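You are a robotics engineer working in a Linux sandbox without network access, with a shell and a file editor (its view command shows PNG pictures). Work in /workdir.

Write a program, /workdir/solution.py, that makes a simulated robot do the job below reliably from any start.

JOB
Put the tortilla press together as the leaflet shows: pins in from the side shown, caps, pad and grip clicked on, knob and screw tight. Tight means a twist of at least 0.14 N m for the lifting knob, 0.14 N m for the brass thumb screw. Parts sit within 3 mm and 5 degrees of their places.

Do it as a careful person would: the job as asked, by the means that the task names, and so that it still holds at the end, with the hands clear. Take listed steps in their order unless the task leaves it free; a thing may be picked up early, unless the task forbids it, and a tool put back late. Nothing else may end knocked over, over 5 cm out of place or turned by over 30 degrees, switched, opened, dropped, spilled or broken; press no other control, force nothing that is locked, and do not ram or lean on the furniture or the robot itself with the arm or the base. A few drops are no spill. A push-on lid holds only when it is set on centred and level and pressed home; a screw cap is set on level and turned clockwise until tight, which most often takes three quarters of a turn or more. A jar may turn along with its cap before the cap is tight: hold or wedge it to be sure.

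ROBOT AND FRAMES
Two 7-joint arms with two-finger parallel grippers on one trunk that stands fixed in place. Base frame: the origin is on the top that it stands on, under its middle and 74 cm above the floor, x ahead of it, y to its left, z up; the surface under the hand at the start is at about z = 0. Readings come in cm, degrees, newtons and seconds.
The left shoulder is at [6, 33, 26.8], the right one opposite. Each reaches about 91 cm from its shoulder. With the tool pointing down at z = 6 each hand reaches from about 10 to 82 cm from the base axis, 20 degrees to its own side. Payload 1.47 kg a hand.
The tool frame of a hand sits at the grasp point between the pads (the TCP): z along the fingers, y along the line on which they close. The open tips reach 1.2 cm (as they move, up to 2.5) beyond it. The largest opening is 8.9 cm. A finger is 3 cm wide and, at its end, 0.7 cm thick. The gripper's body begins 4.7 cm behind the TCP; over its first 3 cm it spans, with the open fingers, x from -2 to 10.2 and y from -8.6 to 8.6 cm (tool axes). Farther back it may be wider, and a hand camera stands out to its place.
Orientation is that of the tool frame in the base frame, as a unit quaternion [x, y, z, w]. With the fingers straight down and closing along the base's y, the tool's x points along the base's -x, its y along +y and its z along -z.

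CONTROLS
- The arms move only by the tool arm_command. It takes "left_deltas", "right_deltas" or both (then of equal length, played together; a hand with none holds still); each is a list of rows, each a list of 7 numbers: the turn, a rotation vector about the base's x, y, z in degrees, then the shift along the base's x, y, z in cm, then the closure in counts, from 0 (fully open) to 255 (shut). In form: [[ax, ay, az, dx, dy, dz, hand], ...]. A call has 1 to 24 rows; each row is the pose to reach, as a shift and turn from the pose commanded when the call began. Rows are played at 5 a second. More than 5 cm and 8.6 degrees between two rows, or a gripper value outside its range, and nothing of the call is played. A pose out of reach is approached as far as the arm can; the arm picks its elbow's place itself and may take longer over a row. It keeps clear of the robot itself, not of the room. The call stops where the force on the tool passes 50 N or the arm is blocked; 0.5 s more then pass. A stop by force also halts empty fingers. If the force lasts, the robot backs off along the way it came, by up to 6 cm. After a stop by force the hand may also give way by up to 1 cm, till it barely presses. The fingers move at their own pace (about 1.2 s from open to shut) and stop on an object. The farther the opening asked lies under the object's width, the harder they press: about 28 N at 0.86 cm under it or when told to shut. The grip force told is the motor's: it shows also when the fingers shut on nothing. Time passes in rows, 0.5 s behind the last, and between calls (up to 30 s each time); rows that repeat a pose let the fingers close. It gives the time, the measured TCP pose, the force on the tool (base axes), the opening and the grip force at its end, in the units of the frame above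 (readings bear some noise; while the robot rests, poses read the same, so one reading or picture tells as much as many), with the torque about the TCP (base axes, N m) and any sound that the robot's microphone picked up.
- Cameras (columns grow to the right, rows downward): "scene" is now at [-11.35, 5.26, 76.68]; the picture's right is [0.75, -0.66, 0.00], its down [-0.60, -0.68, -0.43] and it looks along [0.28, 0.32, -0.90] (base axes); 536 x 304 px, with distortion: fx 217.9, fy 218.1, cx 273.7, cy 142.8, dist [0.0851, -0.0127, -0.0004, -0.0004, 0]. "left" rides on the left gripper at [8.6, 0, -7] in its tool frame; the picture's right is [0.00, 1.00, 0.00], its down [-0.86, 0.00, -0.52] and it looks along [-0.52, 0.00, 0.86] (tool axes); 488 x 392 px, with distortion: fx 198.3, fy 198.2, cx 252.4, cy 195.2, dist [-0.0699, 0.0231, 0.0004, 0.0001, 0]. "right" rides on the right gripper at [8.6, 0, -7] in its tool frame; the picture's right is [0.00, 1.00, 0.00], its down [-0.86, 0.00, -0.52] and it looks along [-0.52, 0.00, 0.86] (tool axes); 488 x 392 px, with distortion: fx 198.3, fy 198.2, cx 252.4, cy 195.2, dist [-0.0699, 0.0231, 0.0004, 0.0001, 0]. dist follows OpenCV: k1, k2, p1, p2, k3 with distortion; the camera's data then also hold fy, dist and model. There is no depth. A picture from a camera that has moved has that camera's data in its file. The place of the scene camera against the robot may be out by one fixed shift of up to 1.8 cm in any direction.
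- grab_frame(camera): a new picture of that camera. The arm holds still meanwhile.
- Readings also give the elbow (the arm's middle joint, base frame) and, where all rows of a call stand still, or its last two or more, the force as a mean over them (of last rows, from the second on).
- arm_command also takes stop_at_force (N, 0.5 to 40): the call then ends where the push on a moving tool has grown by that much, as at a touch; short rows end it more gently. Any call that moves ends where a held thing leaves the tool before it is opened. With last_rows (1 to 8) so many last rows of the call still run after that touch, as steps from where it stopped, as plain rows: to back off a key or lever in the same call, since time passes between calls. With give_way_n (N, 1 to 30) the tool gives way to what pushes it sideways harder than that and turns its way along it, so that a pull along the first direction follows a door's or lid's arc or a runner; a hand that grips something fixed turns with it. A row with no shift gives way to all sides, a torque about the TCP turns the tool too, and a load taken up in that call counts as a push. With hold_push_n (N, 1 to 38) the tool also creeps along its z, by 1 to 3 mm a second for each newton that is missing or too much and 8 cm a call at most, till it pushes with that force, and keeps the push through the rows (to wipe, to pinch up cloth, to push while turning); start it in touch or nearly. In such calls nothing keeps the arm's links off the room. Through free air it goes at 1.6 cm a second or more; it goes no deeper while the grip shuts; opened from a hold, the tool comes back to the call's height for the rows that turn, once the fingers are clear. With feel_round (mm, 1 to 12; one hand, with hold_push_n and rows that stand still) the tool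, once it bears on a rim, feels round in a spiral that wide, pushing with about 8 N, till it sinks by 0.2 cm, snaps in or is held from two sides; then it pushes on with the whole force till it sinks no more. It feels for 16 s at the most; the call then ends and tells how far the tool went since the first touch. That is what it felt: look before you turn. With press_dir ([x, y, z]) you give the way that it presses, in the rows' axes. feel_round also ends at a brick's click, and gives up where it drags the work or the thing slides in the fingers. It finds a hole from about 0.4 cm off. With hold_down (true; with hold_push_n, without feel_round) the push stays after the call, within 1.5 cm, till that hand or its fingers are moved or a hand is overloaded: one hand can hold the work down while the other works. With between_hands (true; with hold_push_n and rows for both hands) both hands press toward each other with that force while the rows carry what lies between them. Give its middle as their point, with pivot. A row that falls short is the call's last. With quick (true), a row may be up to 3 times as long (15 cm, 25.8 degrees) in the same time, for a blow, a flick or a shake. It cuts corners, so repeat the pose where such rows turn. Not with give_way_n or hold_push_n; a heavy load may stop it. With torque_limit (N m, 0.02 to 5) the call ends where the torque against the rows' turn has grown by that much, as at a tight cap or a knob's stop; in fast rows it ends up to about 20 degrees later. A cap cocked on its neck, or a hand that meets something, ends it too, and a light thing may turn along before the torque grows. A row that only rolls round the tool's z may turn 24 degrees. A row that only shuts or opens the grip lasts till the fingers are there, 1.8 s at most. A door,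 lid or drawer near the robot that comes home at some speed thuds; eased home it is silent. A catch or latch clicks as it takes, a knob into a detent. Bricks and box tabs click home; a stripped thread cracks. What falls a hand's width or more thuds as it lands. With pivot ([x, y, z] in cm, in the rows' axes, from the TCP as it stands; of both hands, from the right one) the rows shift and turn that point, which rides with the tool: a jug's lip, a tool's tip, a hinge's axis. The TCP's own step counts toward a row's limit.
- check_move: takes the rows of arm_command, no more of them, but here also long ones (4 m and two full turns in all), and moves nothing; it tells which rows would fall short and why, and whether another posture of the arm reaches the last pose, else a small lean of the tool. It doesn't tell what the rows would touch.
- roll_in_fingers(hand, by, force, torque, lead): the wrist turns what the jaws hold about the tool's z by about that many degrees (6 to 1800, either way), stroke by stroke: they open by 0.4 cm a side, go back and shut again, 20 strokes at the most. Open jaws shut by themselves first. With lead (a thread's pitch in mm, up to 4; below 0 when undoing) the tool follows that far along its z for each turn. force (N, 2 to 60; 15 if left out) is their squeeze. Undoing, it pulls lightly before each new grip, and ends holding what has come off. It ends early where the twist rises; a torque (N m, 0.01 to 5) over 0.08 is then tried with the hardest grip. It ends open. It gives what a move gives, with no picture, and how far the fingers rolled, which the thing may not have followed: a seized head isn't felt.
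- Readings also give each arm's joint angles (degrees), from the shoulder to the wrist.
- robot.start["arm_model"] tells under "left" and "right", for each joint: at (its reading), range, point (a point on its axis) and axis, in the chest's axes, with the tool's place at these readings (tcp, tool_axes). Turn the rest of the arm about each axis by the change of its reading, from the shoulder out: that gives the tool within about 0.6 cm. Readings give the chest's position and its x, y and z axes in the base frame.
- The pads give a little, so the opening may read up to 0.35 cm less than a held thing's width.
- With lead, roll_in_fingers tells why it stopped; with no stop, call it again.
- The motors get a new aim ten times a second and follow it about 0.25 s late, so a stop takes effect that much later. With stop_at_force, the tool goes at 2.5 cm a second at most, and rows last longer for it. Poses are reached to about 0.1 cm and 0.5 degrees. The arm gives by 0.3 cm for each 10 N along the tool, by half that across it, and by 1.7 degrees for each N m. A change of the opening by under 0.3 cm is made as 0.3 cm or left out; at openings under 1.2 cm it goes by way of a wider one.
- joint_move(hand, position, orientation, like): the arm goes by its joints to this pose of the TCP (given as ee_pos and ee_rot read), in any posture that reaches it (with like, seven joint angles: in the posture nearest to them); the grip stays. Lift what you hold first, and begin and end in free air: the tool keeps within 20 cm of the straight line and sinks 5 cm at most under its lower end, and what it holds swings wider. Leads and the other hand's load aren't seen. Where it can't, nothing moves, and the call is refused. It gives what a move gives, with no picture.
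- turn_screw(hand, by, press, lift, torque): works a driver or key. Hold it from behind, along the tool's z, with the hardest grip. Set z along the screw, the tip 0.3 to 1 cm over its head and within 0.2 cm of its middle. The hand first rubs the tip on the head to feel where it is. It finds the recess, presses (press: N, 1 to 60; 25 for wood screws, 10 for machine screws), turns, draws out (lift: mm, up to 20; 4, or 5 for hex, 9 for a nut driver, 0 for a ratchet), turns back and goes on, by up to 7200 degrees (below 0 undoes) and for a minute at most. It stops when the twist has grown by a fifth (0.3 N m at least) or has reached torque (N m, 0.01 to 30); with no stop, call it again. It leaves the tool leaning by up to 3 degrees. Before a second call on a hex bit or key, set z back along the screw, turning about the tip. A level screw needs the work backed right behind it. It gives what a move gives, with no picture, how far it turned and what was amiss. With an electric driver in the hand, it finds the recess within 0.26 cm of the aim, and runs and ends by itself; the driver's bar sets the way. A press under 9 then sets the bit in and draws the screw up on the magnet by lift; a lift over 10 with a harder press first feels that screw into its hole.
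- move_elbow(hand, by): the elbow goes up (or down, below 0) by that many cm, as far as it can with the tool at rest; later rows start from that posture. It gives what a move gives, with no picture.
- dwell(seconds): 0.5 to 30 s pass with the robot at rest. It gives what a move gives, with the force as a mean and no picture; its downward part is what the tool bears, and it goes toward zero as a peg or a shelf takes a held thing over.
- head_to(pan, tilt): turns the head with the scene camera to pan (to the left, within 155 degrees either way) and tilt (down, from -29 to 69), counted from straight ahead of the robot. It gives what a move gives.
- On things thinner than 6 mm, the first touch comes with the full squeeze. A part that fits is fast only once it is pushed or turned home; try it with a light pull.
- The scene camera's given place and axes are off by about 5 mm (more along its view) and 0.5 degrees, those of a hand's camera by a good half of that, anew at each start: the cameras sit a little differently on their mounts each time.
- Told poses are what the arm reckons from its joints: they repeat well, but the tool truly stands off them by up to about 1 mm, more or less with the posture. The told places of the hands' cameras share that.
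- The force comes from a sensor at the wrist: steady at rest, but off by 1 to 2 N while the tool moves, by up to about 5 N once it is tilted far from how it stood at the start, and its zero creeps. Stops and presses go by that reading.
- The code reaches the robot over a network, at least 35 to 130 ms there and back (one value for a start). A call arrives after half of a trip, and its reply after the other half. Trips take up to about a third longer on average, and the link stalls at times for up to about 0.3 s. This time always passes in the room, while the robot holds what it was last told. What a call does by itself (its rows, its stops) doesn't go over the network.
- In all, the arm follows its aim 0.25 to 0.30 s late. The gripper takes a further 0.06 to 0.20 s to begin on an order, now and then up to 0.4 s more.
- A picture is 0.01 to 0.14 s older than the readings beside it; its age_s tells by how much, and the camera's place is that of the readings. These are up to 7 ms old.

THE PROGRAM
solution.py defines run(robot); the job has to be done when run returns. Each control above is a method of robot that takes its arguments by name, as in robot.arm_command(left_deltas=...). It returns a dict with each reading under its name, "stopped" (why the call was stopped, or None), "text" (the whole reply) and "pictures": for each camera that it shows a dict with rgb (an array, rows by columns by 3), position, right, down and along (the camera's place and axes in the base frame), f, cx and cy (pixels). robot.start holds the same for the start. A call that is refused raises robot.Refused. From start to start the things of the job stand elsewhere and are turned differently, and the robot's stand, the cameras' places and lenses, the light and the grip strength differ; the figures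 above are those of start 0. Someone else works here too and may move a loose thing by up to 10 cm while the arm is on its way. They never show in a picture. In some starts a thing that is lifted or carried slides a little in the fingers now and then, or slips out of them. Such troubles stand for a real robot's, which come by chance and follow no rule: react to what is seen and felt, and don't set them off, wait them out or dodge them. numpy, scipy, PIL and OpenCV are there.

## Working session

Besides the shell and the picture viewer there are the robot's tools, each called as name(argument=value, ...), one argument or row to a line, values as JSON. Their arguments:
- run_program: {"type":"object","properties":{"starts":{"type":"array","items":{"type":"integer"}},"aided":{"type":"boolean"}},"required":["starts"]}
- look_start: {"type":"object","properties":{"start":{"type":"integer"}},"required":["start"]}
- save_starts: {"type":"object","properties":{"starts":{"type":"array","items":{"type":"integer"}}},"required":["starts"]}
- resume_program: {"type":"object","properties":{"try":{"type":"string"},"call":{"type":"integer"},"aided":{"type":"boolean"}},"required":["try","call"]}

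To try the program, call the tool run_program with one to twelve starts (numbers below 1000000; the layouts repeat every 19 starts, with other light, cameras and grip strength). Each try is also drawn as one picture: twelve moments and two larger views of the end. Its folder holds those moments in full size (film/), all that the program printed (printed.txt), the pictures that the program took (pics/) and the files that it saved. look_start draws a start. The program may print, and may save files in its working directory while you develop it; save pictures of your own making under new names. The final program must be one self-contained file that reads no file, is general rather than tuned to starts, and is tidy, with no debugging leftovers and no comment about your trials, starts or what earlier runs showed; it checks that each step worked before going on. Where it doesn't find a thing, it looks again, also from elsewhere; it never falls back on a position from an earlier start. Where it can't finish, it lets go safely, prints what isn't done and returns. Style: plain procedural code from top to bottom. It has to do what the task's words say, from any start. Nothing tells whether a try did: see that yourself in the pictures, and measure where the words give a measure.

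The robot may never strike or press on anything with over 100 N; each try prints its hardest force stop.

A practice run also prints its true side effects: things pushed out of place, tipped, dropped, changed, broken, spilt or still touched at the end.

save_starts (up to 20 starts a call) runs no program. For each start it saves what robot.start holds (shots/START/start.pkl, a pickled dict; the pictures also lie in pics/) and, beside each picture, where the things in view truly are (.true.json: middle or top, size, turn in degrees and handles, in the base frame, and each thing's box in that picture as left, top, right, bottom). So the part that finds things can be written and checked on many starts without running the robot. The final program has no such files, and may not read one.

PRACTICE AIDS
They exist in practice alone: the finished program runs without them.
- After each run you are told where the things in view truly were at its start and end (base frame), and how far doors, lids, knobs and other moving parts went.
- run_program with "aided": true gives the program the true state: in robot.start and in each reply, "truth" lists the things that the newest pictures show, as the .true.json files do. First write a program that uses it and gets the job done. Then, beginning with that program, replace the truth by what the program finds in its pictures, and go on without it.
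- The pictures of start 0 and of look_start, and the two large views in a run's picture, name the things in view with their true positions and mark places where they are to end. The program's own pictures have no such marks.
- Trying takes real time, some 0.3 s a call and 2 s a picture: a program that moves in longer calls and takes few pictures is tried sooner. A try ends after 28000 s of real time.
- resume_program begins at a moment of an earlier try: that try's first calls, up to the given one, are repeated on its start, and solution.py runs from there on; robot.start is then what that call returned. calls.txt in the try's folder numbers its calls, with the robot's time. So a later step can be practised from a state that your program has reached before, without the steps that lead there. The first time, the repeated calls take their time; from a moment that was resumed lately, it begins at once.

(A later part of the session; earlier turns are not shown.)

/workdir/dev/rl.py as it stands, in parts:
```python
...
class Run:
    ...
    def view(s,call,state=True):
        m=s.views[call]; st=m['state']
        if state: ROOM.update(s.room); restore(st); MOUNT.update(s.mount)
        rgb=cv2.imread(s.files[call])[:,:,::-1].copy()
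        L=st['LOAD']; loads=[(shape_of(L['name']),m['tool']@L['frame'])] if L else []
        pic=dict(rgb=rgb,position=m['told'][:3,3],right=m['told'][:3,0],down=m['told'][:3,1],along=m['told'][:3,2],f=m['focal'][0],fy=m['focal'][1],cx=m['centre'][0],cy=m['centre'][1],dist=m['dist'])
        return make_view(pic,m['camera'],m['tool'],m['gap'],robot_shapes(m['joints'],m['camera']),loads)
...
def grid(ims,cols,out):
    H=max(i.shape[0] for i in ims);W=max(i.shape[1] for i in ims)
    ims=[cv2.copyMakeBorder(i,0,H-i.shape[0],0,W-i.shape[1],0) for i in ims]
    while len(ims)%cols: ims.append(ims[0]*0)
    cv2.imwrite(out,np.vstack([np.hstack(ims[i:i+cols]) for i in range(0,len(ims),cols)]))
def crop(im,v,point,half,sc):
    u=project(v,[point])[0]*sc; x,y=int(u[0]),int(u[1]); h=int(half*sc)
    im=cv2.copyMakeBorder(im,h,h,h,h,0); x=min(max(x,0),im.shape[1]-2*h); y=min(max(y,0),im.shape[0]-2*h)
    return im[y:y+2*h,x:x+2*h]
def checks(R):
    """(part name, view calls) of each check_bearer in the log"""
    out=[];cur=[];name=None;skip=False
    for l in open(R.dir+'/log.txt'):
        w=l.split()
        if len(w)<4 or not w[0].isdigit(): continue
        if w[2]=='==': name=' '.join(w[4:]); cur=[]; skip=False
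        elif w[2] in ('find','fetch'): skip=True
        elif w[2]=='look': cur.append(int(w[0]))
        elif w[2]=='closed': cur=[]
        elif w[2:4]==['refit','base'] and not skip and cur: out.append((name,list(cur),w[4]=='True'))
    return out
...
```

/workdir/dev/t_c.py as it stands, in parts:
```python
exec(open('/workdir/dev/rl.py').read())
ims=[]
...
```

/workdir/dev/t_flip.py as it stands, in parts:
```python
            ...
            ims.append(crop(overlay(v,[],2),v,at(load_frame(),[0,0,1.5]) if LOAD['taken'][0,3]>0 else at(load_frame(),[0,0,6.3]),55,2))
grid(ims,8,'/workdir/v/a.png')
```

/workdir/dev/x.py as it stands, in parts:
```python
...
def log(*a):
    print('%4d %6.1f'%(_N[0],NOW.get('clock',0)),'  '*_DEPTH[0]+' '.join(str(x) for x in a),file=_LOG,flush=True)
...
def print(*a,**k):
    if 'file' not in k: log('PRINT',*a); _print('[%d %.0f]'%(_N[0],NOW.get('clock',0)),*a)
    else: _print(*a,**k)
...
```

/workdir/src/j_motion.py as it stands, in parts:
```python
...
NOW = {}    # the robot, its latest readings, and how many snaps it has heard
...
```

run_program(
  starts=[0,1,2,3,4,5,6,7,8,9,10,11],
  aided=true,
)

```text
start 0: the program ran to its end; ended at 184 s after 101 calls; force stops 0; side effects: none; picture: runs/062_start0/film.png
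truly, at the start (base frame, cm): press base middle [36.5, 37.1, 2.4], turned -92.0 degrees; press liner middle [38.5, 62.0, 1.2], turned -91.0 degrees; top plate middle [8.0, 56.4, 1.6], turned -99.0 degrees; press lever middle [25.1, 22.0, 3.3], turned -96.0 degrees; hinge pin middle [14.0, 13.7, 2.1], turned 174.0 degrees; hinge pin middle [19.0, 13.2, 2.1], turned 174.0 degrees; pin cap middle [13.4, 6.6, 1.6], turned 174.0 degrees; pin cap middle [18.4, 6.1, 1.6], turned 174.0 degrees; lever pad middle [51.8, 4.6, 0.7], turned -106.0 degrees; lifting knob middle [46.7, 9.8, 1.5], turned -9.0 degrees; brass thumb screw middle [23.5, 9.2, 2.1], turned 122.0 degrees; lever grip middle [31.4, 14.6, 1.9], turned -96.0 degrees; press leaflet middle [62.8, 40.2, 13.3], turned -90.0 degrees; sausage slice middle [42.0, -2.7, 1.5], turned -82.0 degrees; sausage slice middle [35.5, -2.7, 1.5], turned -90.0 degrees; cheese cube middle [42.0, -8.7, 1.7], turned -82.0 degrees
truly, at the end (base frame, cm): press base middle [36.5, 37.1, 2.4], turned -92.0 degrees; press liner middle [38.5, 62.0, 1.2], turned -91.0 degrees; top plate middle [8.0, 56.4, 1.6], turned -99.0 degrees; press lever middle [25.1, 22.0, 3.3], turned -96.0 degrees; hinge pin middle [14.0, 13.7, 2.1], turned 174.0 degrees; hinge pin middle [19.0, 13.2, 2.1], turned 174.0 degrees; pin cap middle [13.4, 6.6, 1.6], turned 174.0 degrees; pin cap middle [18.4, 6.1, 1.6], turned 174.0 degrees; lever pad middle [51.8, 4.6, 0.7], turned -106.0 degrees; lifting knob middle [46.7, 9.8, 1.5], turned -9.0 degrees; brass thumb screw middle [23.5, 9.2, 2.1], turned 122.0 degrees; lever grip middle [31.4, 14.6, 1.9], turned -96.0 degrees; press leaflet middle [62.8, 40.2, 13.3], turned -90.0 degrees; skewer leaflet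 middle [63.4, -27.0, 13.3], turned -90.0 degrees; skewer stand middle [37.5, -27.0, 1.5], turned -90.0 degrees; narrow tasting plate middle [39.0, -46.2, 0.4], turned -90.0 degrees
[35 79] INJECT lever share 0.0 at [23.49 22.17 12.99]
[35 79] lever: the lever was dropped
[68 129] lever: the lever can't be found
[101 184] lever: the lever can't be found
[101 184] cpu 41
[101 184] end

start 1: the program ran to its end; ended at 193 s after 101 calls; force stops 0; side effects: none; picture: runs/062_start1/film.png
truly, at the start (base frame, cm): press base middle [30.2, 26.7, 2.4], turned -85.0 degrees; press liner middle [40.3, 49.4, 1.2], turned -92.0 degrees; top plate middle [19.4, 47.5, 1.6], turned 9.0 degrees; press lever middle [28.8, 10.9, 3.3], turned -93.0 degrees; hinge pin middle [18.1, 2.2, 2.1], turned 177.0 degrees; hinge pin middle [23.1, 1.9, 2.1], turned 177.0 degrees; pin cap middle [17.7, -4.9, 1.6], turned 177.0 degrees; pin cap middle [22.7, -5.2, 1.6], turned 177.0 degrees; lever pad middle [47.5, 19.0, 0.7], turned -90.0 degrees; lifting knob middle [48.2, -0.8, 1.5], turned 64.0 degrees; brass thumb screw middle [28.3, -4.5, 2.1], turned 139.0 degrees; lever grip middle [35.3, 3.8, 1.9], turned -93.0 degrees; press leaflet middle [62.8, 25.3, 13.3], turned -91.0 degrees; rubber pad middle [23.8, 50.5, 0.1], turned -85.0 degrees; sausage slice middle [42.0, -12.7, 1.5], turned -82.0 degrees; parts board middle [29.6, 3.3, 2.6], turned -93.0 degrees
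truly, at the end (base frame, cm): press base middle [30.2, 26.7, 2.4], turned -85.0 degrees; press liner middle [40.3, 49.4, 1.2], turned -92.0 degrees; top plate middle [19.4, 47.5, 1.6], turned 9.0 degrees; press lever middle [28.9, 10.9, 3.4], turned -93.0 degrees; hinge pin middle [18.1, 2.2, 2.1], turned 177.0 degrees; hinge pin middle [23.1, 1.9, 2.1], turned 177.0 degrees; pin cap middle [17.7, -4.9, 1.6], turned 177.0 degrees; pin cap middle [22.7, -5.2, 1.6], turned 177.0 degrees; lever pad middle [47.5, 19.0, 0.7], turned -90.0 degrees; lifting knob middle [48.2, -0.8, 1.5], turned 64.0 degrees; brass thumb screw middle [28.3, -4.5, 2.1], turned 139.0 degrees; lever grip middle [35.3, 3.8, 1.9], turned -93.0 degrees; skewer leaflet middle [63.4, -37.0, 13.3], turned -90.0 degrees; press leaflet middle [62.8, 25.3, 13.3], turned -91.0 degrees; skewer stand middle [37.5, -37.0, 1.5], turned -90.0 degrees; cheese cube middle [42.0, -18.7, 1.7], turned -82.0 degrees
[34 84] INJECT lever share 0.0 at [27.18 10.94 12.97]
[34 84] lever: the lever was dropped
[68 138] lever: the lever can't be found
[101 193] lever: the lever can't be found
[101 193] cpu 43
[101 193] end

start 2: the program ran to its end; ended at 194 s after 99 calls; force stops 0; side effects: none; picture: runs/062_start2/film.png
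truly, at the start (base frame, cm): press base middle [27.3, 28.8, 2.4], turned 102.0 degrees; press liner middle [39.7, 51.9, 1.2], turned -97.0 degrees; top plate middle [15.4, 52.4, 1.6], turned 141.0 degrees; press lever middle [36.3, 12.0, 3.3], turned -89.0 degrees; hinge pin middle [26.2, 2.6, 2.1], turned -179.0 degrees; hinge pin middle [31.2, 2.6, 2.1], turned -179.0 degrees; pin cap middle [26.4, -4.5, 1.6], turned -179.0 degrees; pin cap middle [31.4, -4.4, 1.6], turned -179.0 degrees; lever pad middle [52.4, -10.4, 0.7], turned 86.0 degrees; lifting knob middle [19.1, 8.4, 1.5], turned 16.0 degrees; brass thumb screw middle [45.0, 28.5, 1.3], turned -1.0 degrees; lever grip middle [43.3, 5.5, 1.9], turned -89.0 degrees; parts board middle [37.6, 4.6, 2.6], turned -89.0 degrees; rubber pad middle [21.9, 47.9, 0.1], turned -80.0 degrees; sausage slice middle [42.0, -12.7, 1.5], turned -82.0 degrees; sausage slice middle [35.5, -12.7, 1.5], turned -90.0 degrees
truly, at the end (base frame, cm): press base middle [27.3, 28.8, 2.4], turned 102.0 degrees; press liner middle [39.7, 51.9, 1.2], turned -97.0 degrees; top plate middle [15.4, 52.4, 1.6], turned 141.0 degrees; press lever middle [33.1, 23.4, 2.2], turned 7.0 degrees; hinge pin middle [26.2, 2.6, 2.1], turned -179.0 degrees; hinge pin middle [31.2, 2.6, 2.1], turned -179.0 degrees; pin cap middle [26.4, -4.5, 1.6], turned -179.0 degrees; pin cap middle [31.4, -4.4, 1.6], turned -179.0 degrees; lever pad middle [52.4, -10.4, 0.7], turned 86.0 degrees; lifting knob middle [19.1, 8.4, 1.5], turned 16.0 degrees; brass thumb screw middle [45.0, 28.5, 1.3], turned -1.0 degrees; lever grip middle [43.3, 5.5, 1.9], turned -89.0 degrees; skewer leaflet middle [63.4, -37.0, 13.3], turned -90.0 degrees; press leaflet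 middle [63.4, 27.5, 13.3], turned -90.0 degrees; skewer stand middle [37.5, -37.0, 1.5], turned -90.0 degrees; cheese cube middle [42.0, -18.7, 1.7], turned -82.0 degrees
[37 90] INJECT lever share 0.5 at [32.69 23.73 13.44]
[37 90] lever: the lever was dropped
[68 140] lever: the lever can't be found
[99 194] lever: the lever can't be found
[99 194] cpu 41
[99 194] end

start 3: the program ran to its end; ended at 164 s after 87 calls; force stops 0; side effects: none; picture: runs/062_start3/film.png
truly, at the start (base frame, cm): press base middle [31.9, 35.1, 2.4], turned -92.0 degrees; press liner middle [36.9, 62.3, 1.2], turned -12.0 degrees; top plate middle [8.8, 59.1, 1.6], turned 180.0 degrees; press lever middle [35.2, 21.0, 3.3], turned -93.0 degrees; hinge pin middle [24.6, 12.1, 2.1], turned 178.0 degrees; hinge pin middle [29.6, 11.9, 2.1], turned 178.0 degrees; pin cap middle [24.4, 5.0, 1.6], turned 177.0 degrees; pin cap middle [29.4, 4.8, 1.6], turned 177.0 degrees; lever pad middle [13.6, 4.2, 0.7], turned -77.0 degrees; lifting knob middle [48.3, 28.8, 1.5], turned 11.0 degrees; brass thumb screw middle [16.2, 12.5, 1.3], turned 133.0 degrees; lever grip middle [41.8, 14.0, 1.9], turned -93.0 degrees; sausage slice middle [42.0, -2.7, 1.5], turned -82.0 degrees; sausage slice middle [35.5, -2.7, 1.5], turned -90.0 degrees; press leaflet middle [63.4, 37.5, 13.3], turned -90.0 degrees; parts board middle [36.1, 13.4, 2.6], turned -93.0 degrees
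truly, at the end (base frame, cm): press base middle [31.9, 35.1, 2.4], turned -92.0 degrees; press liner middle [36.9, 62.3, 1.2], turned -12.0 degrees; top plate middle [8.8, 59.1, 1.6], turned 180.0 degrees; press lever middle [34.4, 32.6, 4.2], turned -93.0 degrees; hinge pin middle [24.6, 12.1, 2.1], turned 178.0 degrees; hinge pin middle [29.6, 11.9, 2.1], turned 178.0 degrees; pin cap middle [24.4, 5.0, 1.6], turned 177.0 degrees; pin cap middle [29.4, 4.8, 1.6], turned 177.0 degrees; lever pad middle [13.6, 4.2, 0.7], turned -77.0 degrees; lifting knob middle [48.3, 28.8, 1.5], turned 11.0 degrees; brass thumb screw middle [16.2, 12.5, 1.3], turned 133.0 degrees; lever grip middle [41.8, 14.0, 1.9], turned -93.0 degrees; press leaflet middle [63.4, 37.5, 13.3], turned -90.0 degrees; skewer leaflet middle [63.4, -27.0, 13.3], turned -90.0 degrees; skewer stand middle [37.5, -27.0, 1.5], turned -90.0 degrees; narrow tasting plate middle [39.0, -46.2, 0.4], turned -90.0 degrees
[31 74] INJECT lever share 0.7 at [29.86 35.33 15.76]
[31 74] lever: the lever was dropped
[61 120] lever: the lever can't be found
[87 164] lever: the lever can't be found
[87 164] cpu 41
[87 164] end

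start 4: the program ran to its end; ended at 217 s after 117 calls; force stops 0; side effects: press lever is still touched; picture: runs/062_start4/film.png
truly, at the start (base frame, cm): press base middle [37.0, 27.6, 2.4], turned 74.0 degrees; press liner middle [45.0, 50.4, 1.2], turned 90.0 degrees; top plate middle [23.3, 52.1, 1.6], turned 134.0 degrees; press lever middle [31.7, 11.8, 3.3], turned -92.0 degrees; hinge pin middle [21.2, 2.9, 2.1], turned 178.0 degrees; hinge pin middle [26.2, 2.7, 2.1], turned 178.0 degrees; pin cap middle [21.0, -4.2, 1.6], turned 178.0 degrees; pin cap middle [26.0, -4.4, 1.6], turned 178.0 degrees; lever pad middle [36.4, -4.2, 1.5], turned -50.0 degrees; lifting knob middle [12.1, 0.8, 1.5], turned -12.0 degrees; brass thumb screw middle [51.4, -8.2, 1.3], turned -174.0 degrees; lever grip middle [38.4, 4.9, 1.9], turned -92.0 degrees; sausage slice middle [42.0, -12.7, 1.5], turned -82.0 degrees; parts board middle [32.7, 4.3, 2.6], turned -92.0 degrees; sausage slice middle [35.5, -12.7, 1.5], turned -90.0 degrees; cheese cube middle [42.0, -18.7, 1.7], turned -82.0 degrees
truly, at the end (base frame, cm): press base middle [37.0, 27.6, 2.4], turned 74.0 degrees; press liner middle [45.0, 50.4, 1.2], turned 90.0 degrees; top plate middle [23.3, 52.1, 1.6], turned 134.0 degrees; press lever middle [34.8, 17.0, 3.7], turned -47.0 degrees; hinge pin middle [21.2, 2.9, 2.1], turned 178.0 degrees; hinge pin middle [26.2, 2.7, 2.1], turned 178.0 degrees; pin cap middle [21.0, -4.2, 1.6], turned 178.0 degrees; pin cap middle [26.0, -4.4, 1.6], turned 178.0 degrees; lever pad middle [36.4, -4.2, 1.5], turned -50.0 degrees; lifting knob middle [12.1, 0.8, 1.5], turned -12.0 degrees; brass thumb screw middle [51.4, -8.2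, 1.3], turned -174.0 degrees; lever grip middle [38.4, 4.9, 1.9], turned -92.0 degrees; parts board middle [32.7, 4.3, 2.6], turned -92.0 degrees; sausage slice middle [35.5, -12.7, 1.5], turned -90.0 degrees; sausage slice middle [29.0, -12.7, 1.5], turned -98.0 degrees; sausage slice middle [42.0, -12.7, 1.5], turned -82.0 degrees
[37 87] INJECT lever share 0.3 at [35.08 17.89 12.74]
[37 87] lever: the lever was dropped
[74 143] lever: the lever can't be found
[117 217] cpu 43
[117 217] end

start 5: the program ran to its end; ended at 179 s after 95 calls; force stops 0; side effects: none; picture: runs/062_start5/film.png
truly, at the start (base frame, cm): press base middle [35.5, 47.5, 2.4], turned 180.0 degrees; press liner middle [43.0, 73.4, 1.2], turned -90.0 degrees; top plate middle [10.6, 63.7, 1.6], turned -65.0 degrees; press lever middle [34.6, 30.4, 3.3], turned -87.0 degrees; hinge pin middle [24.9, 20.6, 2.1], turned -177.0 degrees; hinge pin middle [29.9, 20.8, 2.1], turned -177.0 degrees; pin cap middle [25.4, 13.5, 1.6], turned -177.0 degrees; pin cap middle [30.4, 13.8, 1.6], turned -177.0 degrees; lever pad middle [22.7, 44.9, 0.7], turned 9.0 degrees; lifting knob middle [35.8, 18.8, 2.3], turned 94.0 degrees; brass thumb screw middle [52.0, 16.9, 1.3], turned -136.0 degrees; lever grip middle [41.9, 24.2, 1.9], turned -87.0 degrees; cheese cube middle [42.0, 1.3, 1.7], turned -82.0 degrees; sausage slice middle [42.0, 7.3, 1.5], turned -82.0 degrees; cheese cube middle [35.5, 1.3, 1.7], turned -90.0 degrees; sausage slice middle [35.5, 7.3, 1.5], turned -90.0 degrees
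truly, at the end (base frame, cm): press base middle [35.5, 47.5, 2.4], turned 180.0 degrees; press liner middle [43.0, 73.4, 1.2], turned -90.0 degrees; top plate middle [10.6, 63.7, 1.6], turned -65.0 degrees; press lever middle [34.7, 30.4, 3.3], turned -87.0 degrees; hinge pin middle [24.9, 20.6, 2.1], turned -177.0 degrees; hinge pin middle [29.9, 20.8, 2.1], turned -177.0 degrees; pin cap middle [25.4, 13.5, 1.6], turned -177.0 degrees; pin cap middle [30.4, 13.8, 1.6], turned -177.0 degrees; lever pad middle [22.7, 44.9, 0.7], turned 9.0 degrees; lifting knob middle [35.8, 18.8, 2.3], turned 94.0 degrees; brass thumb screw middle [52.0, 16.9, 1.3], turned -136.0 degrees; lever grip middle [41.9, 24.2, 1.9], turned -87.0 degrees; parts board middle [36.3, 23.0, 2.6], turned -87.0 degrees; press leaflet middle [62.5, 52.4, 13.3], turned -90.0 degrees; narrow tasting plate middle [39.0, -36.2, 0.4], turned -90.0 degrees; skewer leaflet middle [63.4, -17.0, 13.3], turned -90.0 degrees
[32 79] INJECT lever share 0.0 at [32.54 30.42 12.76]
[32 79] lever: the lever was dropped
[61 126] lever: the lever can't be found
[95 179] lever: the lever can't be found
[95 179] cpu 42
[95 179] end

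start 6: the program ran to its end; ended at 193 s after 107 calls; force stops 0; side effects: press lever is still touched; picture: runs/062_start6/film.png
truly, at the start (base frame, cm): press base middle [34.6, 30.3, 2.4], turned -93.0 degrees; press liner middle [41.2, 53.5, 1.2], turned 20.0 degrees; top plate middle [13.1, 52.6, 1.6], turned -100.0 degrees; press lever middle [35.3, 11.7, 3.3], turned -88.0 degrees; hinge pin middle [25.4, 2.0, 2.1], turned -178.0 degrees; hinge pin middle [30.4, 2.2, 2.1], turned -178.0 degrees; pin cap middle [25.7, -5.1, 1.6], turned -178.0 degrees; pin cap middle [30.7, -4.9, 1.6], turned -178.0 degrees; lever pad middle [49.3, 18.1, 0.7], turned 160.0 degrees; lifting knob middle [13.1, 10.5, 1.5], turned -124.0 degrees; brass thumb screw middle [34.8, 3.8, 2.1], turned -4.0 degrees; lever grip middle [42.5, 5.2, 1.9], turned -88.0 degrees; parts board middle [36.8, 4.2, 2.6], turned -88.0 degrees; sausage slice middle [42.0, -12.7, 1.5], turned -82.0 degrees; sausage slice middle [35.5, -12.7, 1.5], turned -90.0 degrees; press leaflet middle [63.0, 26.6, 13.3], turned -90.0 degrees
truly, at the end (base frame, cm): press base middle [34.6, 30.3, 2.4], turned -93.0 degrees; press liner middle [41.2, 53.5, 1.2], turned 20.0 degrees; top plate middle [13.1, 52.6, 1.6], turned -100.0 degrees; press lever middle [35.2, 11.7, 4.8], turned -88.0 degrees; hinge pin middle [25.4, 2.0, 2.1], turned -178.0 degrees; hinge pin middle [30.4, 2.2, 2.1], turned -178.0 degrees; pin cap middle [25.7, -5.1, 1.6], turned -178.0 degrees; pin cap middle [30.7, -4.9, 1.6], turned -178.0 degrees; lever pad middle [49.3, 18.1, 0.7], turned 160.0 degrees; lifting knob middle [13.1, 10.5, 1.5], turned -124.0 degrees; brass thumb screw middle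 [34.8, 3.8, 2.1], turned -4.0 degrees; lever grip middle [42.5, 5.2, 1.9], turned -88.0 degrees; parts board middle [36.8, 4.2, 2.6], turned -88.0 degrees; sausage slice middle [35.5, -12.7, 1.5], turned -90.0 degrees; sausage slice middle [29.0, -12.7, 1.5], turned -98.0 degrees; sausage slice middle [42.0, -12.7, 1.5], turned -82.0 degrees
[34 77] INJECT lever share 0.0 at [32.96 11.6  12.78]
[34 77] lever: the lever was dropped
[65 125] lever: the lever can't be found
[107 193] cpu 41
[107 193] end

start 7: the program ran to its end; ended at 187 s after 97 calls; force stops 0; side effects: none; picture: runs/062_start7/film.png
truly, at the start (base frame, cm): press base middle [35.7, 35.3, 2.4], turned 87.0 degrees; press liner middle [30.6, 64.1, 1.3], turned -176.0 degrees; top plate middle [11.0, 57.2, 1.6], turned -92.0 degrees; press lever middle [32.7, 21.5, 3.3], turned -90.0 degrees; hinge pin middle [22.6, 12.2, 2.1], turned -180.0 degrees; hinge pin middle [27.6, 12.2, 2.1], turned -180.0 degrees; pin cap middle [22.6, 5.1, 1.6], turned 180.0 degrees; pin cap middle [27.6, 5.1, 1.6], turned 180.0 degrees; lever pad middle [54.0, 7.8, 0.7], turned 16.0 degrees; lifting knob middle [7.6, 12.0, 1.5], turned 177.0 degrees; brass thumb screw middle [17.0, 22.4, 1.3], turned -125.0 degrees; lever grip middle [39.7, 14.8, 1.9], turned -90.0 degrees; press leaflet middle [61.4, 40.8, 13.3], turned -88.0 degrees; sausage slice middle [35.5, -2.7, 1.5], turned -90.0 degrees; sausage slice middle [42.0, -2.7, 1.5], turned -82.0 degrees; parts board middle [34.0, 14.0, 2.6], turned -90.0 degrees
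truly, at the end (base frame, cm): press base middle [35.7, 35.3, 2.4], turned 87.0 degrees; press liner middle [30.6, 64.1, 1.3], turned -176.0 degrees; top plate middle [11.0, 57.2, 1.6], turned -92.0 degrees; press lever middle [32.7, 21.4, 3.3], turned -89.0 degrees; hinge pin middle [22.6, 12.2, 2.1], turned -180.0 degrees; hinge pin middle [27.6, 12.2, 2.1], turned -180.0 degrees; pin cap middle [22.6, 5.1, 1.6], turned 180.0 degrees; pin cap middle [27.6, 5.1, 1.6], turned 180.0 degrees; lever pad middle [54.0, 7.8, 0.7], turned 16.0 degrees; lifting knob middle [7.6, 12.0, 1.5], turned 177.0 degrees; brass thumb screw middle [17.0, 22.4, 1.3], turned -125.0 degrees; lever grip middle [39.7, 14.8, 1.9], turned -90.0 degrees; press leaflet middle [61.4, 40.8, 13.3], turned -88.0 degrees; skewer leaflet middle [63.4, -27.0, 13.3], turned -90.0 degrees; skewer stand middle [37.5, -27.0, 1.5], turned -90.0 degrees; narrow tasting plate middle [39.0, -46.2, 0.4], turned -90.0 degrees
[34 81] INJECT lever share 0.0 at [30.49 21.48 12.81]
[34 81] lever: the lever was dropped
[66 134] lever: the lever can't be found
[97 187] lever: the lever can't be found
[97 187] cpu 41
[97 187] end

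start 8: the program ran to its end; ended at 211 s after 108 calls; force stops 0; side effects: none; picture: runs/062_start8/film.png
truly, at the start (base frame, cm): press base middle [22.6, 17.1, 2.4], turned -108.0 degrees; press liner middle [44.6, 38.5, 1.2], turned -92.0 degrees; top plate middle [23.5, 40.9, 1.6], turned -66.0 degrees; press lever middle [32.7, 1.5, 3.3], turned -90.0 degrees; hinge pin middle [22.6, -7.8, 2.1], turned -180.0 degrees; hinge pin middle [27.6, -7.8, 2.1], turned -180.0 degrees; pin cap middle [22.6, -14.9, 1.6], turned 180.0 degrees; pin cap middle [27.6, -14.9, 1.6], turned 180.0 degrees; lever pad middle [41.2, 10.2, 0.7], turned -128.0 degrees; lifting knob middle [11.1, -0.4, 1.5], turned -50.0 degrees; brass thumb screw middle [17.3, -19.0, 1.3], turned 159.0 degrees; lever grip middle [39.7, -5.1, 1.9], turned -90.0 degrees; parts board middle [34.0, -6.0, 2.6], turned -90.0 degrees; sausage slice middle [42.0, -22.7, 1.5], turned -82.0 degrees; sausage slice middle [35.5, -22.7, 1.5], turned -90.0 degrees; press leaflet middle [63.2, 20.2, 13.3], turned -90.0 degrees
truly, at the end (base frame, cm): press base middle [22.6, 17.1, 2.4], turned -108.0 degrees; press liner middle [44.6, 38.5, 1.2], turned -92.0 degrees; top plate middle [23.5, 40.9, 1.6], turned -66.0 degrees; press lever middle [32.8, 1.5, 3.3], turned -90.0 degrees; hinge pin middle [22.6, -7.8, 2.1], turned -180.0 degrees; hinge pin middle [27.6, -7.8, 2.1], turned -180.0 degrees; pin cap middle [22.6, -14.9, 1.6], turned 180.0 degrees; pin cap middle [27.6, -14.9, 1.6], turned 180.0 degrees; lever pad middle [41.2, 10.2, 0.7], turned -128.0 degrees; lifting knob middle [11.1, -0.4, 1.5], turned -50.0 degrees; brass thumb screw middle [17.3, -19.0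, 1.3], turned 159.0 degrees; lever grip middle [39.7, -5.1, 1.9], turned -90.0 degrees; skewer leaflet middle [63.4, -47.0, 13.3], turned -90.0 degrees; cheese cube middle [42.0, -28.7, 1.7], turned -82.0 degrees; press leaflet middle [63.2, 20.2, 13.3], turned -90.0 degrees; rubber pad middle [26.0, 42.9, 0.1], turned -68.0 degrees
[38 94] INJECT lever share 0.0 at [31.01  1.58 12.91]
[38 94] lever: the lever was dropped
[75 153] lever: the lever can't be found
[108 211] lever: the lever can't be found
[108 211] cpu 44
[108 211] end

start 9: the program ran to its end; ended at 208 s after 113 calls; force stops 0; side effects: none; picture: runs/062_start9/film.png
truly, at the start (base frame, cm): press base middle [33.0, 10.8, 2.4], turned -94.0 degrees; press liner middle [41.4, 30.1, 1.2], turned -88.0 degrees; top plate middle [21.9, 32.3, 1.6], turned 8.0 degrees; press lever middle [32.7, -8.5, 3.3], turned -90.0 degrees; hinge pin middle [22.6, -17.8, 2.1], turned -180.0 degrees; hinge pin middle [27.6, -17.8, 2.1], turned -180.0 degrees; pin cap middle [22.6, -24.9, 1.6], turned 180.0 degrees; pin cap middle [27.6, -24.9, 1.6], turned 180.0 degrees; lever pad middle [40.1, -25.9, 1.5], turned -162.0 degrees; lifting knob middle [7.7, 6.2, 1.5], turned -138.0 degrees; brass thumb screw middle [37.5, -3.0, 1.3], turned 48.0 degrees; lever grip middle [39.7, -15.1, 1.9], turned -90.0 degrees; parts board middle [34.0, -16.0, 2.6], turned -90.0 degrees; sausage slice middle [42.0, -32.7, 1.5], turned -82.0 degrees; sausage slice middle [35.5, -32.7, 1.5], turned -90.0 degrees; sausage slice middle [29.0, -32.7, 1.5], turned -98.0 degrees
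truly, at the end (base frame, cm): press base middle [33.0, 10.8, 2.4], turned -94.0 degrees; press liner middle [41.4, 30.1, 1.2], turned -88.0 degrees; top plate middle [21.9, 32.3, 1.6], turned 8.0 degrees; press lever middle [34.5, -0.5, 2.4], turned -75.0 degrees; hinge pin middle [22.6, -17.8, 2.1], turned -180.0 degrees; hinge pin middle [27.6, -17.8, 2.1], turned -180.0 degrees; pin cap middle [22.6, -24.9, 1.6], turned 180.0 degrees; pin cap middle [27.6, -24.9, 1.6], turned 180.0 degrees; lever pad middle [40.1, -25.9, 1.5], turned -162.0 degrees; lifting knob middle [7.7, 6.2, 1.5], turned -138.0 degrees; brass thumb screw middle [36.5, -2.0, 0.9], turned 107.0 degrees; lever grip middle [39.7, -15.1, 1.9], turned -90.0 degrees; cheese cube middle [42.0, -38.7, 1.7], turned -82.0 degrees; sausage slice middle [42.0, -32.7, 1.5], turned -82.0 degrees; cheese cube middle [35.5, -38.7, 1.7], turned -90.0 degrees; sausage slice middle [35.5, -32.7, 1.5], turned -90.0 degrees
[40 93] INJECT lever share 0.5 at [30.37 11.1  15.76]
[40 93] lever: the lever was dropped
[78 150] lever: the lever can't be found
[113 208] lever: the lever can't be found
[113 208] cpu 41
[113 208] end

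start 10: the program ran to its end; ended at 218 s after 117 calls; force stops 0; side effects: press lever is still touched; picture: runs/062_start10/film.png
truly, at the start (base frame, cm): press base middle [26.1, 24.6, 2.4], turned -92.0 degrees; press liner middle [43.1, 49.0, 1.2], turned -89.0 degrees; top plate middle [19.9, 48.9, 1.6], turned -162.0 degrees; press lever middle [32.7, 11.5, 3.3], turned -90.0 degrees; hinge pin middle [22.6, 2.2, 2.1], turned -180.0 degrees; hinge pin middle [27.6, 2.2, 2.1], turned -180.0 degrees; pin cap middle [22.6, -4.9, 1.6], turned 180.0 degrees; pin cap middle [27.6, -4.9, 1.6], turned 180.0 degrees; lever pad middle [17.9, 5.3, 0.7], turned -3.0 degrees; lifting knob middle [43.6, 24.9, 1.5], turned -126.0 degrees; brass thumb screw middle [51.4, -3.1, 1.3], turned 124.0 degrees; lever grip middle [39.7, 4.8, 1.9], turned -90.0 degrees; parts board middle [34.0, 4.0, 2.6], turned -90.0 degrees; rubber pad middle [25.7, 54.1, 0.1], turned -63.0 degrees; sausage slice middle [42.0, -12.7, 1.5], turned -82.0 degrees; sausage slice middle [35.5, -12.7, 1.5], turned -90.0 degrees
truly, at the end (base frame, cm): press base middle [26.1, 24.6, 2.4], turned -92.0 degrees; press liner middle [43.1, 49.0, 1.2], turned -89.0 degrees; top plate middle [19.9, 48.9, 1.6], turned -162.0 degrees; press lever middle [32.8, 11.6, 4.9], turned -90.0 degrees; hinge pin middle [22.6, 2.2, 2.1], turned -180.0 degrees; hinge pin middle [27.6, 2.2, 2.1], turned -180.0 degrees; pin cap middle [22.6, -4.9, 1.6], turned 180.0 degrees; pin cap middle [27.6, -4.9, 1.6], turned 180.0 degrees; lever pad middle [17.9, 5.3, 0.7], turned -3.0 degrees; lifting knob middle [43.6, 24.9, 1.5], turned -126.0 degrees; brass thumb screw middle [51.4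, -3.1, 1.3], turned 124.0 degrees; lever grip middle [39.7, 4.8, 1.9], turned -90.0 degrees; parts board middle [34.0, 4.0, 2.6], turned -90.0 degrees; sausage slice middle [29.0, -12.7, 1.5], turned -98.0 degrees; sausage slice middle [35.5, -12.7, 1.5], turned -90.0 degrees; sausage slice middle [42.0, -12.7, 1.5], turned -82.0 degrees
[34 83] INJECT lever share 0.0 at [30.95 11.67 13.01]
[34 83] lever: the lever was dropped
[68 137] lever: the lever can't be found
[117 218] cpu 44
[117 218] end

start 11: the program ran to its end; ended at 200 s after 101 calls; force stops 0; side effects: none; picture: runs/062_start11/film.png
truly, at the start (base frame, cm): press base middle [25.5, 18.3, 2.4], turned -102.0 degrees; press liner middle [41.3, 41.6, 1.2], turned -66.0 degrees; top plate middle [20.8, 39.9, 1.6], turned 2.0 degrees; press lever middle [35.0, 2.5, 3.3], turned -85.0 degrees; hinge pin middle [25.7, -7.8, 2.1], turned -175.0 degrees; hinge pin middle [30.7, -7.3, 2.1], turned -175.0 degrees; pin cap middle [26.5, -14.8, 1.6], turned -175.0 degrees; pin cap middle [31.4, -14.3, 1.6], turned -175.0 degrees; lever pad middle [50.1, -3.9, 1.5], turned -179.0 degrees; lifting knob middle [20.2, -24.9, 1.5], turned 137.0 degrees; brass thumb screw middle [43.1, -17.4, 1.2], turned 11.0 degrees; lever grip middle [42.6, -3.5, 1.9], turned -85.0 degrees; press leaflet middle [63.1, 16.6, 13.3], turned -90.0 degrees; sausage slice middle [42.0, -22.7, 1.5], turned -82.0 degrees; sausage slice middle [35.5, -22.7, 1.5], turned -90.0 degrees; cheese cube middle [42.0, -28.7, 1.7], turned -82.0 degrees
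truly, at the end (base frame, cm): press base middle [25.5, 18.3, 2.4], turned -102.0 degrees; press liner middle [41.3, 41.6, 1.2], turned -66.0 degrees; top plate middle [20.8, 39.9, 1.6], turned 2.0 degrees; press lever middle [35.0, 2.5, 3.3], turned -84.0 degrees; hinge pin middle [25.7, -7.8, 2.1], turned -175.0 degrees; hinge pin middle [30.7, -7.3, 2.1], turned -175.0 degrees; pin cap middle [26.5, -14.8, 1.6], turned -175.0 degrees; pin cap middle [31.4, -14.3, 1.6], turned -175.0 degrees; lever pad middle [50.1, -3.9, 1.5], turned -179.0 degrees; lifting knob middle [20.2, -24.9, 1.5], turned 137.0 degrees; brass thumb screw middle [43.1, -17.4, 1.2], turned 11.0 degrees; lever grip middle [42.6, -3.5, 1.9], turned -85.0 degrees; skewer leaflet middle [63.4, -47.0, 13.3], turned -90.0 degrees; cheese cube middle [42.0, -28.7, 1.7], turned -82.0 degrees; cheese cube middle [35.5, -28.7, 1.7], turned -90.0 degrees; sausage slice middle [42.0, -22.7, 1.5], turned -82.0 degrees
[39 93] INJECT lever share 0.0 at [33.24  2.37 13.06]
[39 93] lever: the lever was dropped
[70 145] lever: the lever can't be found
[101 200] lever: the lever can't be found
[101 200] cpu 44
[101 200] end
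```

```bash
cd /workdir; for s in 0 1 2 3 4 5 6 7 8 9 10 11; do echo "$s: $(grep 'search lever' runs/062_start$s/log.txt | awk '{print $6}' | tr '\n' ' ')"; done
cat > dev/t_lev.py <<'EOF'
exec(open('/workdir/dev/rl.py').read())
ims=[]
for s in range(12):
    R=Run('062_start%d'%s)
    inj=[int(l.split()[0]) for l in open(R.dir+'/log.txt') if 'INJECT' in l][0]
    cs=[c for c in sorted(R.views) if c>inj][:3]
    v=R.view(cs[0]); t=[t for t in NOW['truth'] if t['name']=='press lever']
    print(s,cs,t and {k:t[0][k] for k in t[0] if k not in('name','box')})
    im=crop(cv2.resize(v['rgb'][:,:,::-1],None,fx=1.5,fy=1.5),v,t[0]['centre'],110,1.5).copy(); cv2.putText(im,str(s),(5,20),0,.7,(0,0,255),2); ims.append(im)
grid(ims,4,'/workdir/v/a.png')
EOF
python3 dev/t_lev.py
```

```text
0: 0.00 0.70 0.00 0.60 
1: 0.06 0.95 0.07 0.77 
2: 0.00 0.77 0.00 0.62 
3: 0.00 0.80 0.00 0.65 
4: 0.14 0.87 0.20 1.11 
5: 0.00 0.82 0.00 0.75 
6: 0.03 0.83 0.00 1.12 
7: 0.00 0.76 0.00 0.97 
8: 0.00 0.84 0.00 0.90 
9: 0.41 0.95 0.44 0.67 
10: 0.06 1.04 0.00 1.22 
11: 0.00 0.74 0.00 0.78 
0 [39, 41, 43] {'centre': [25.1, 22.0, 3.3], 'size': [3.6, 5.1, 20.8], 'yaw': -96.0, 'tilt': 90, 'foot_top_z': [0.8, 5.9]}
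1 [37, 41, 43] {'centre': [28.9, 10.9, 3.4], 'size': [3.6, 5.1, 20.8], 'yaw': -93.0, 'tilt': 90, 'foot_top_z': [0.8, 5.9]}
2 [41, 43, 45] {'centre': [33.1, 23.4, 2.2], 'size': [3.6, 5.1, 20.8], 'yaw': 7.0, 'tilt': 97, 'foot_top_z': [-1.6, 6.0]}
3 [35, 37, 39] {'centre': [34.4, 32.6, 4.2], 'size': [3.6, 5.1, 20.8], 'yaw': -93.0, 'tilt': 96, 'foot_top_z': [0.7, 7.8]}
4 [41, 43, 45] {'centre': [34.8, 17.0, 2.2], 'size': [3.6, 5.1, 20.8], 'yaw': -48.0, 'tilt': 97, 'foot_top_z': [-1.6, 6.0]}
5 [35, 37, 39] {'centre': [34.7, 30.4, 3.3], 'size': [3.6, 5.1, 20.8], 'yaw': -87.0, 'tilt': 90, 'foot_top_z': [0.8, 5.9]}
6 [38, 40, 42] {'centre': [35.2, 11.7, 3.3], 'size': [3.6, 5.1, 20.8], 'yaw': -88.0, 'tilt': 90, 'foot_top_z': [0.8, 5.9]}
7 [37, 41, 43] {'centre': [32.7, 21.4, 3.3], 'size': [3.6, 5.1, 20.8], 'yaw': -89.0, 'tilt': 90, 'foot_top_z': [0.8, 5.9]}
8 [42, 44, 46] {'centre': [32.8, 1.5, 3.3], 'size': [3.6, 5.1, 20.8], 'yaw': -90.0, 'tilt': 90, 'foot_top_z': [0.8, 5.9]}
9 [45, 47, 49] {'centre': [34.5, -0.5, 2.4], 'size': [3.6, 5.1, 20.8], 'yaw': -75.0, 'tilt': 97, 'foot_top_z': [-0.8, 5.6]}
10 [39, 41, 43] {'centre': [32.8, 11.5, 3.3], 'size': [3.6, 5.1, 20.8], 'yaw': -90.0, 'tilt': 90, 'foot_top_z': [0.8, 5.9]}
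11 [43, 45, 47] {'centre': [35.0, 2.5, 3.3], 'size': [3.6, 5.1, 20.8], 'yaw': -84.0, 'tilt': 90, 'foot_top_z': [0.8, 5.9]}
```

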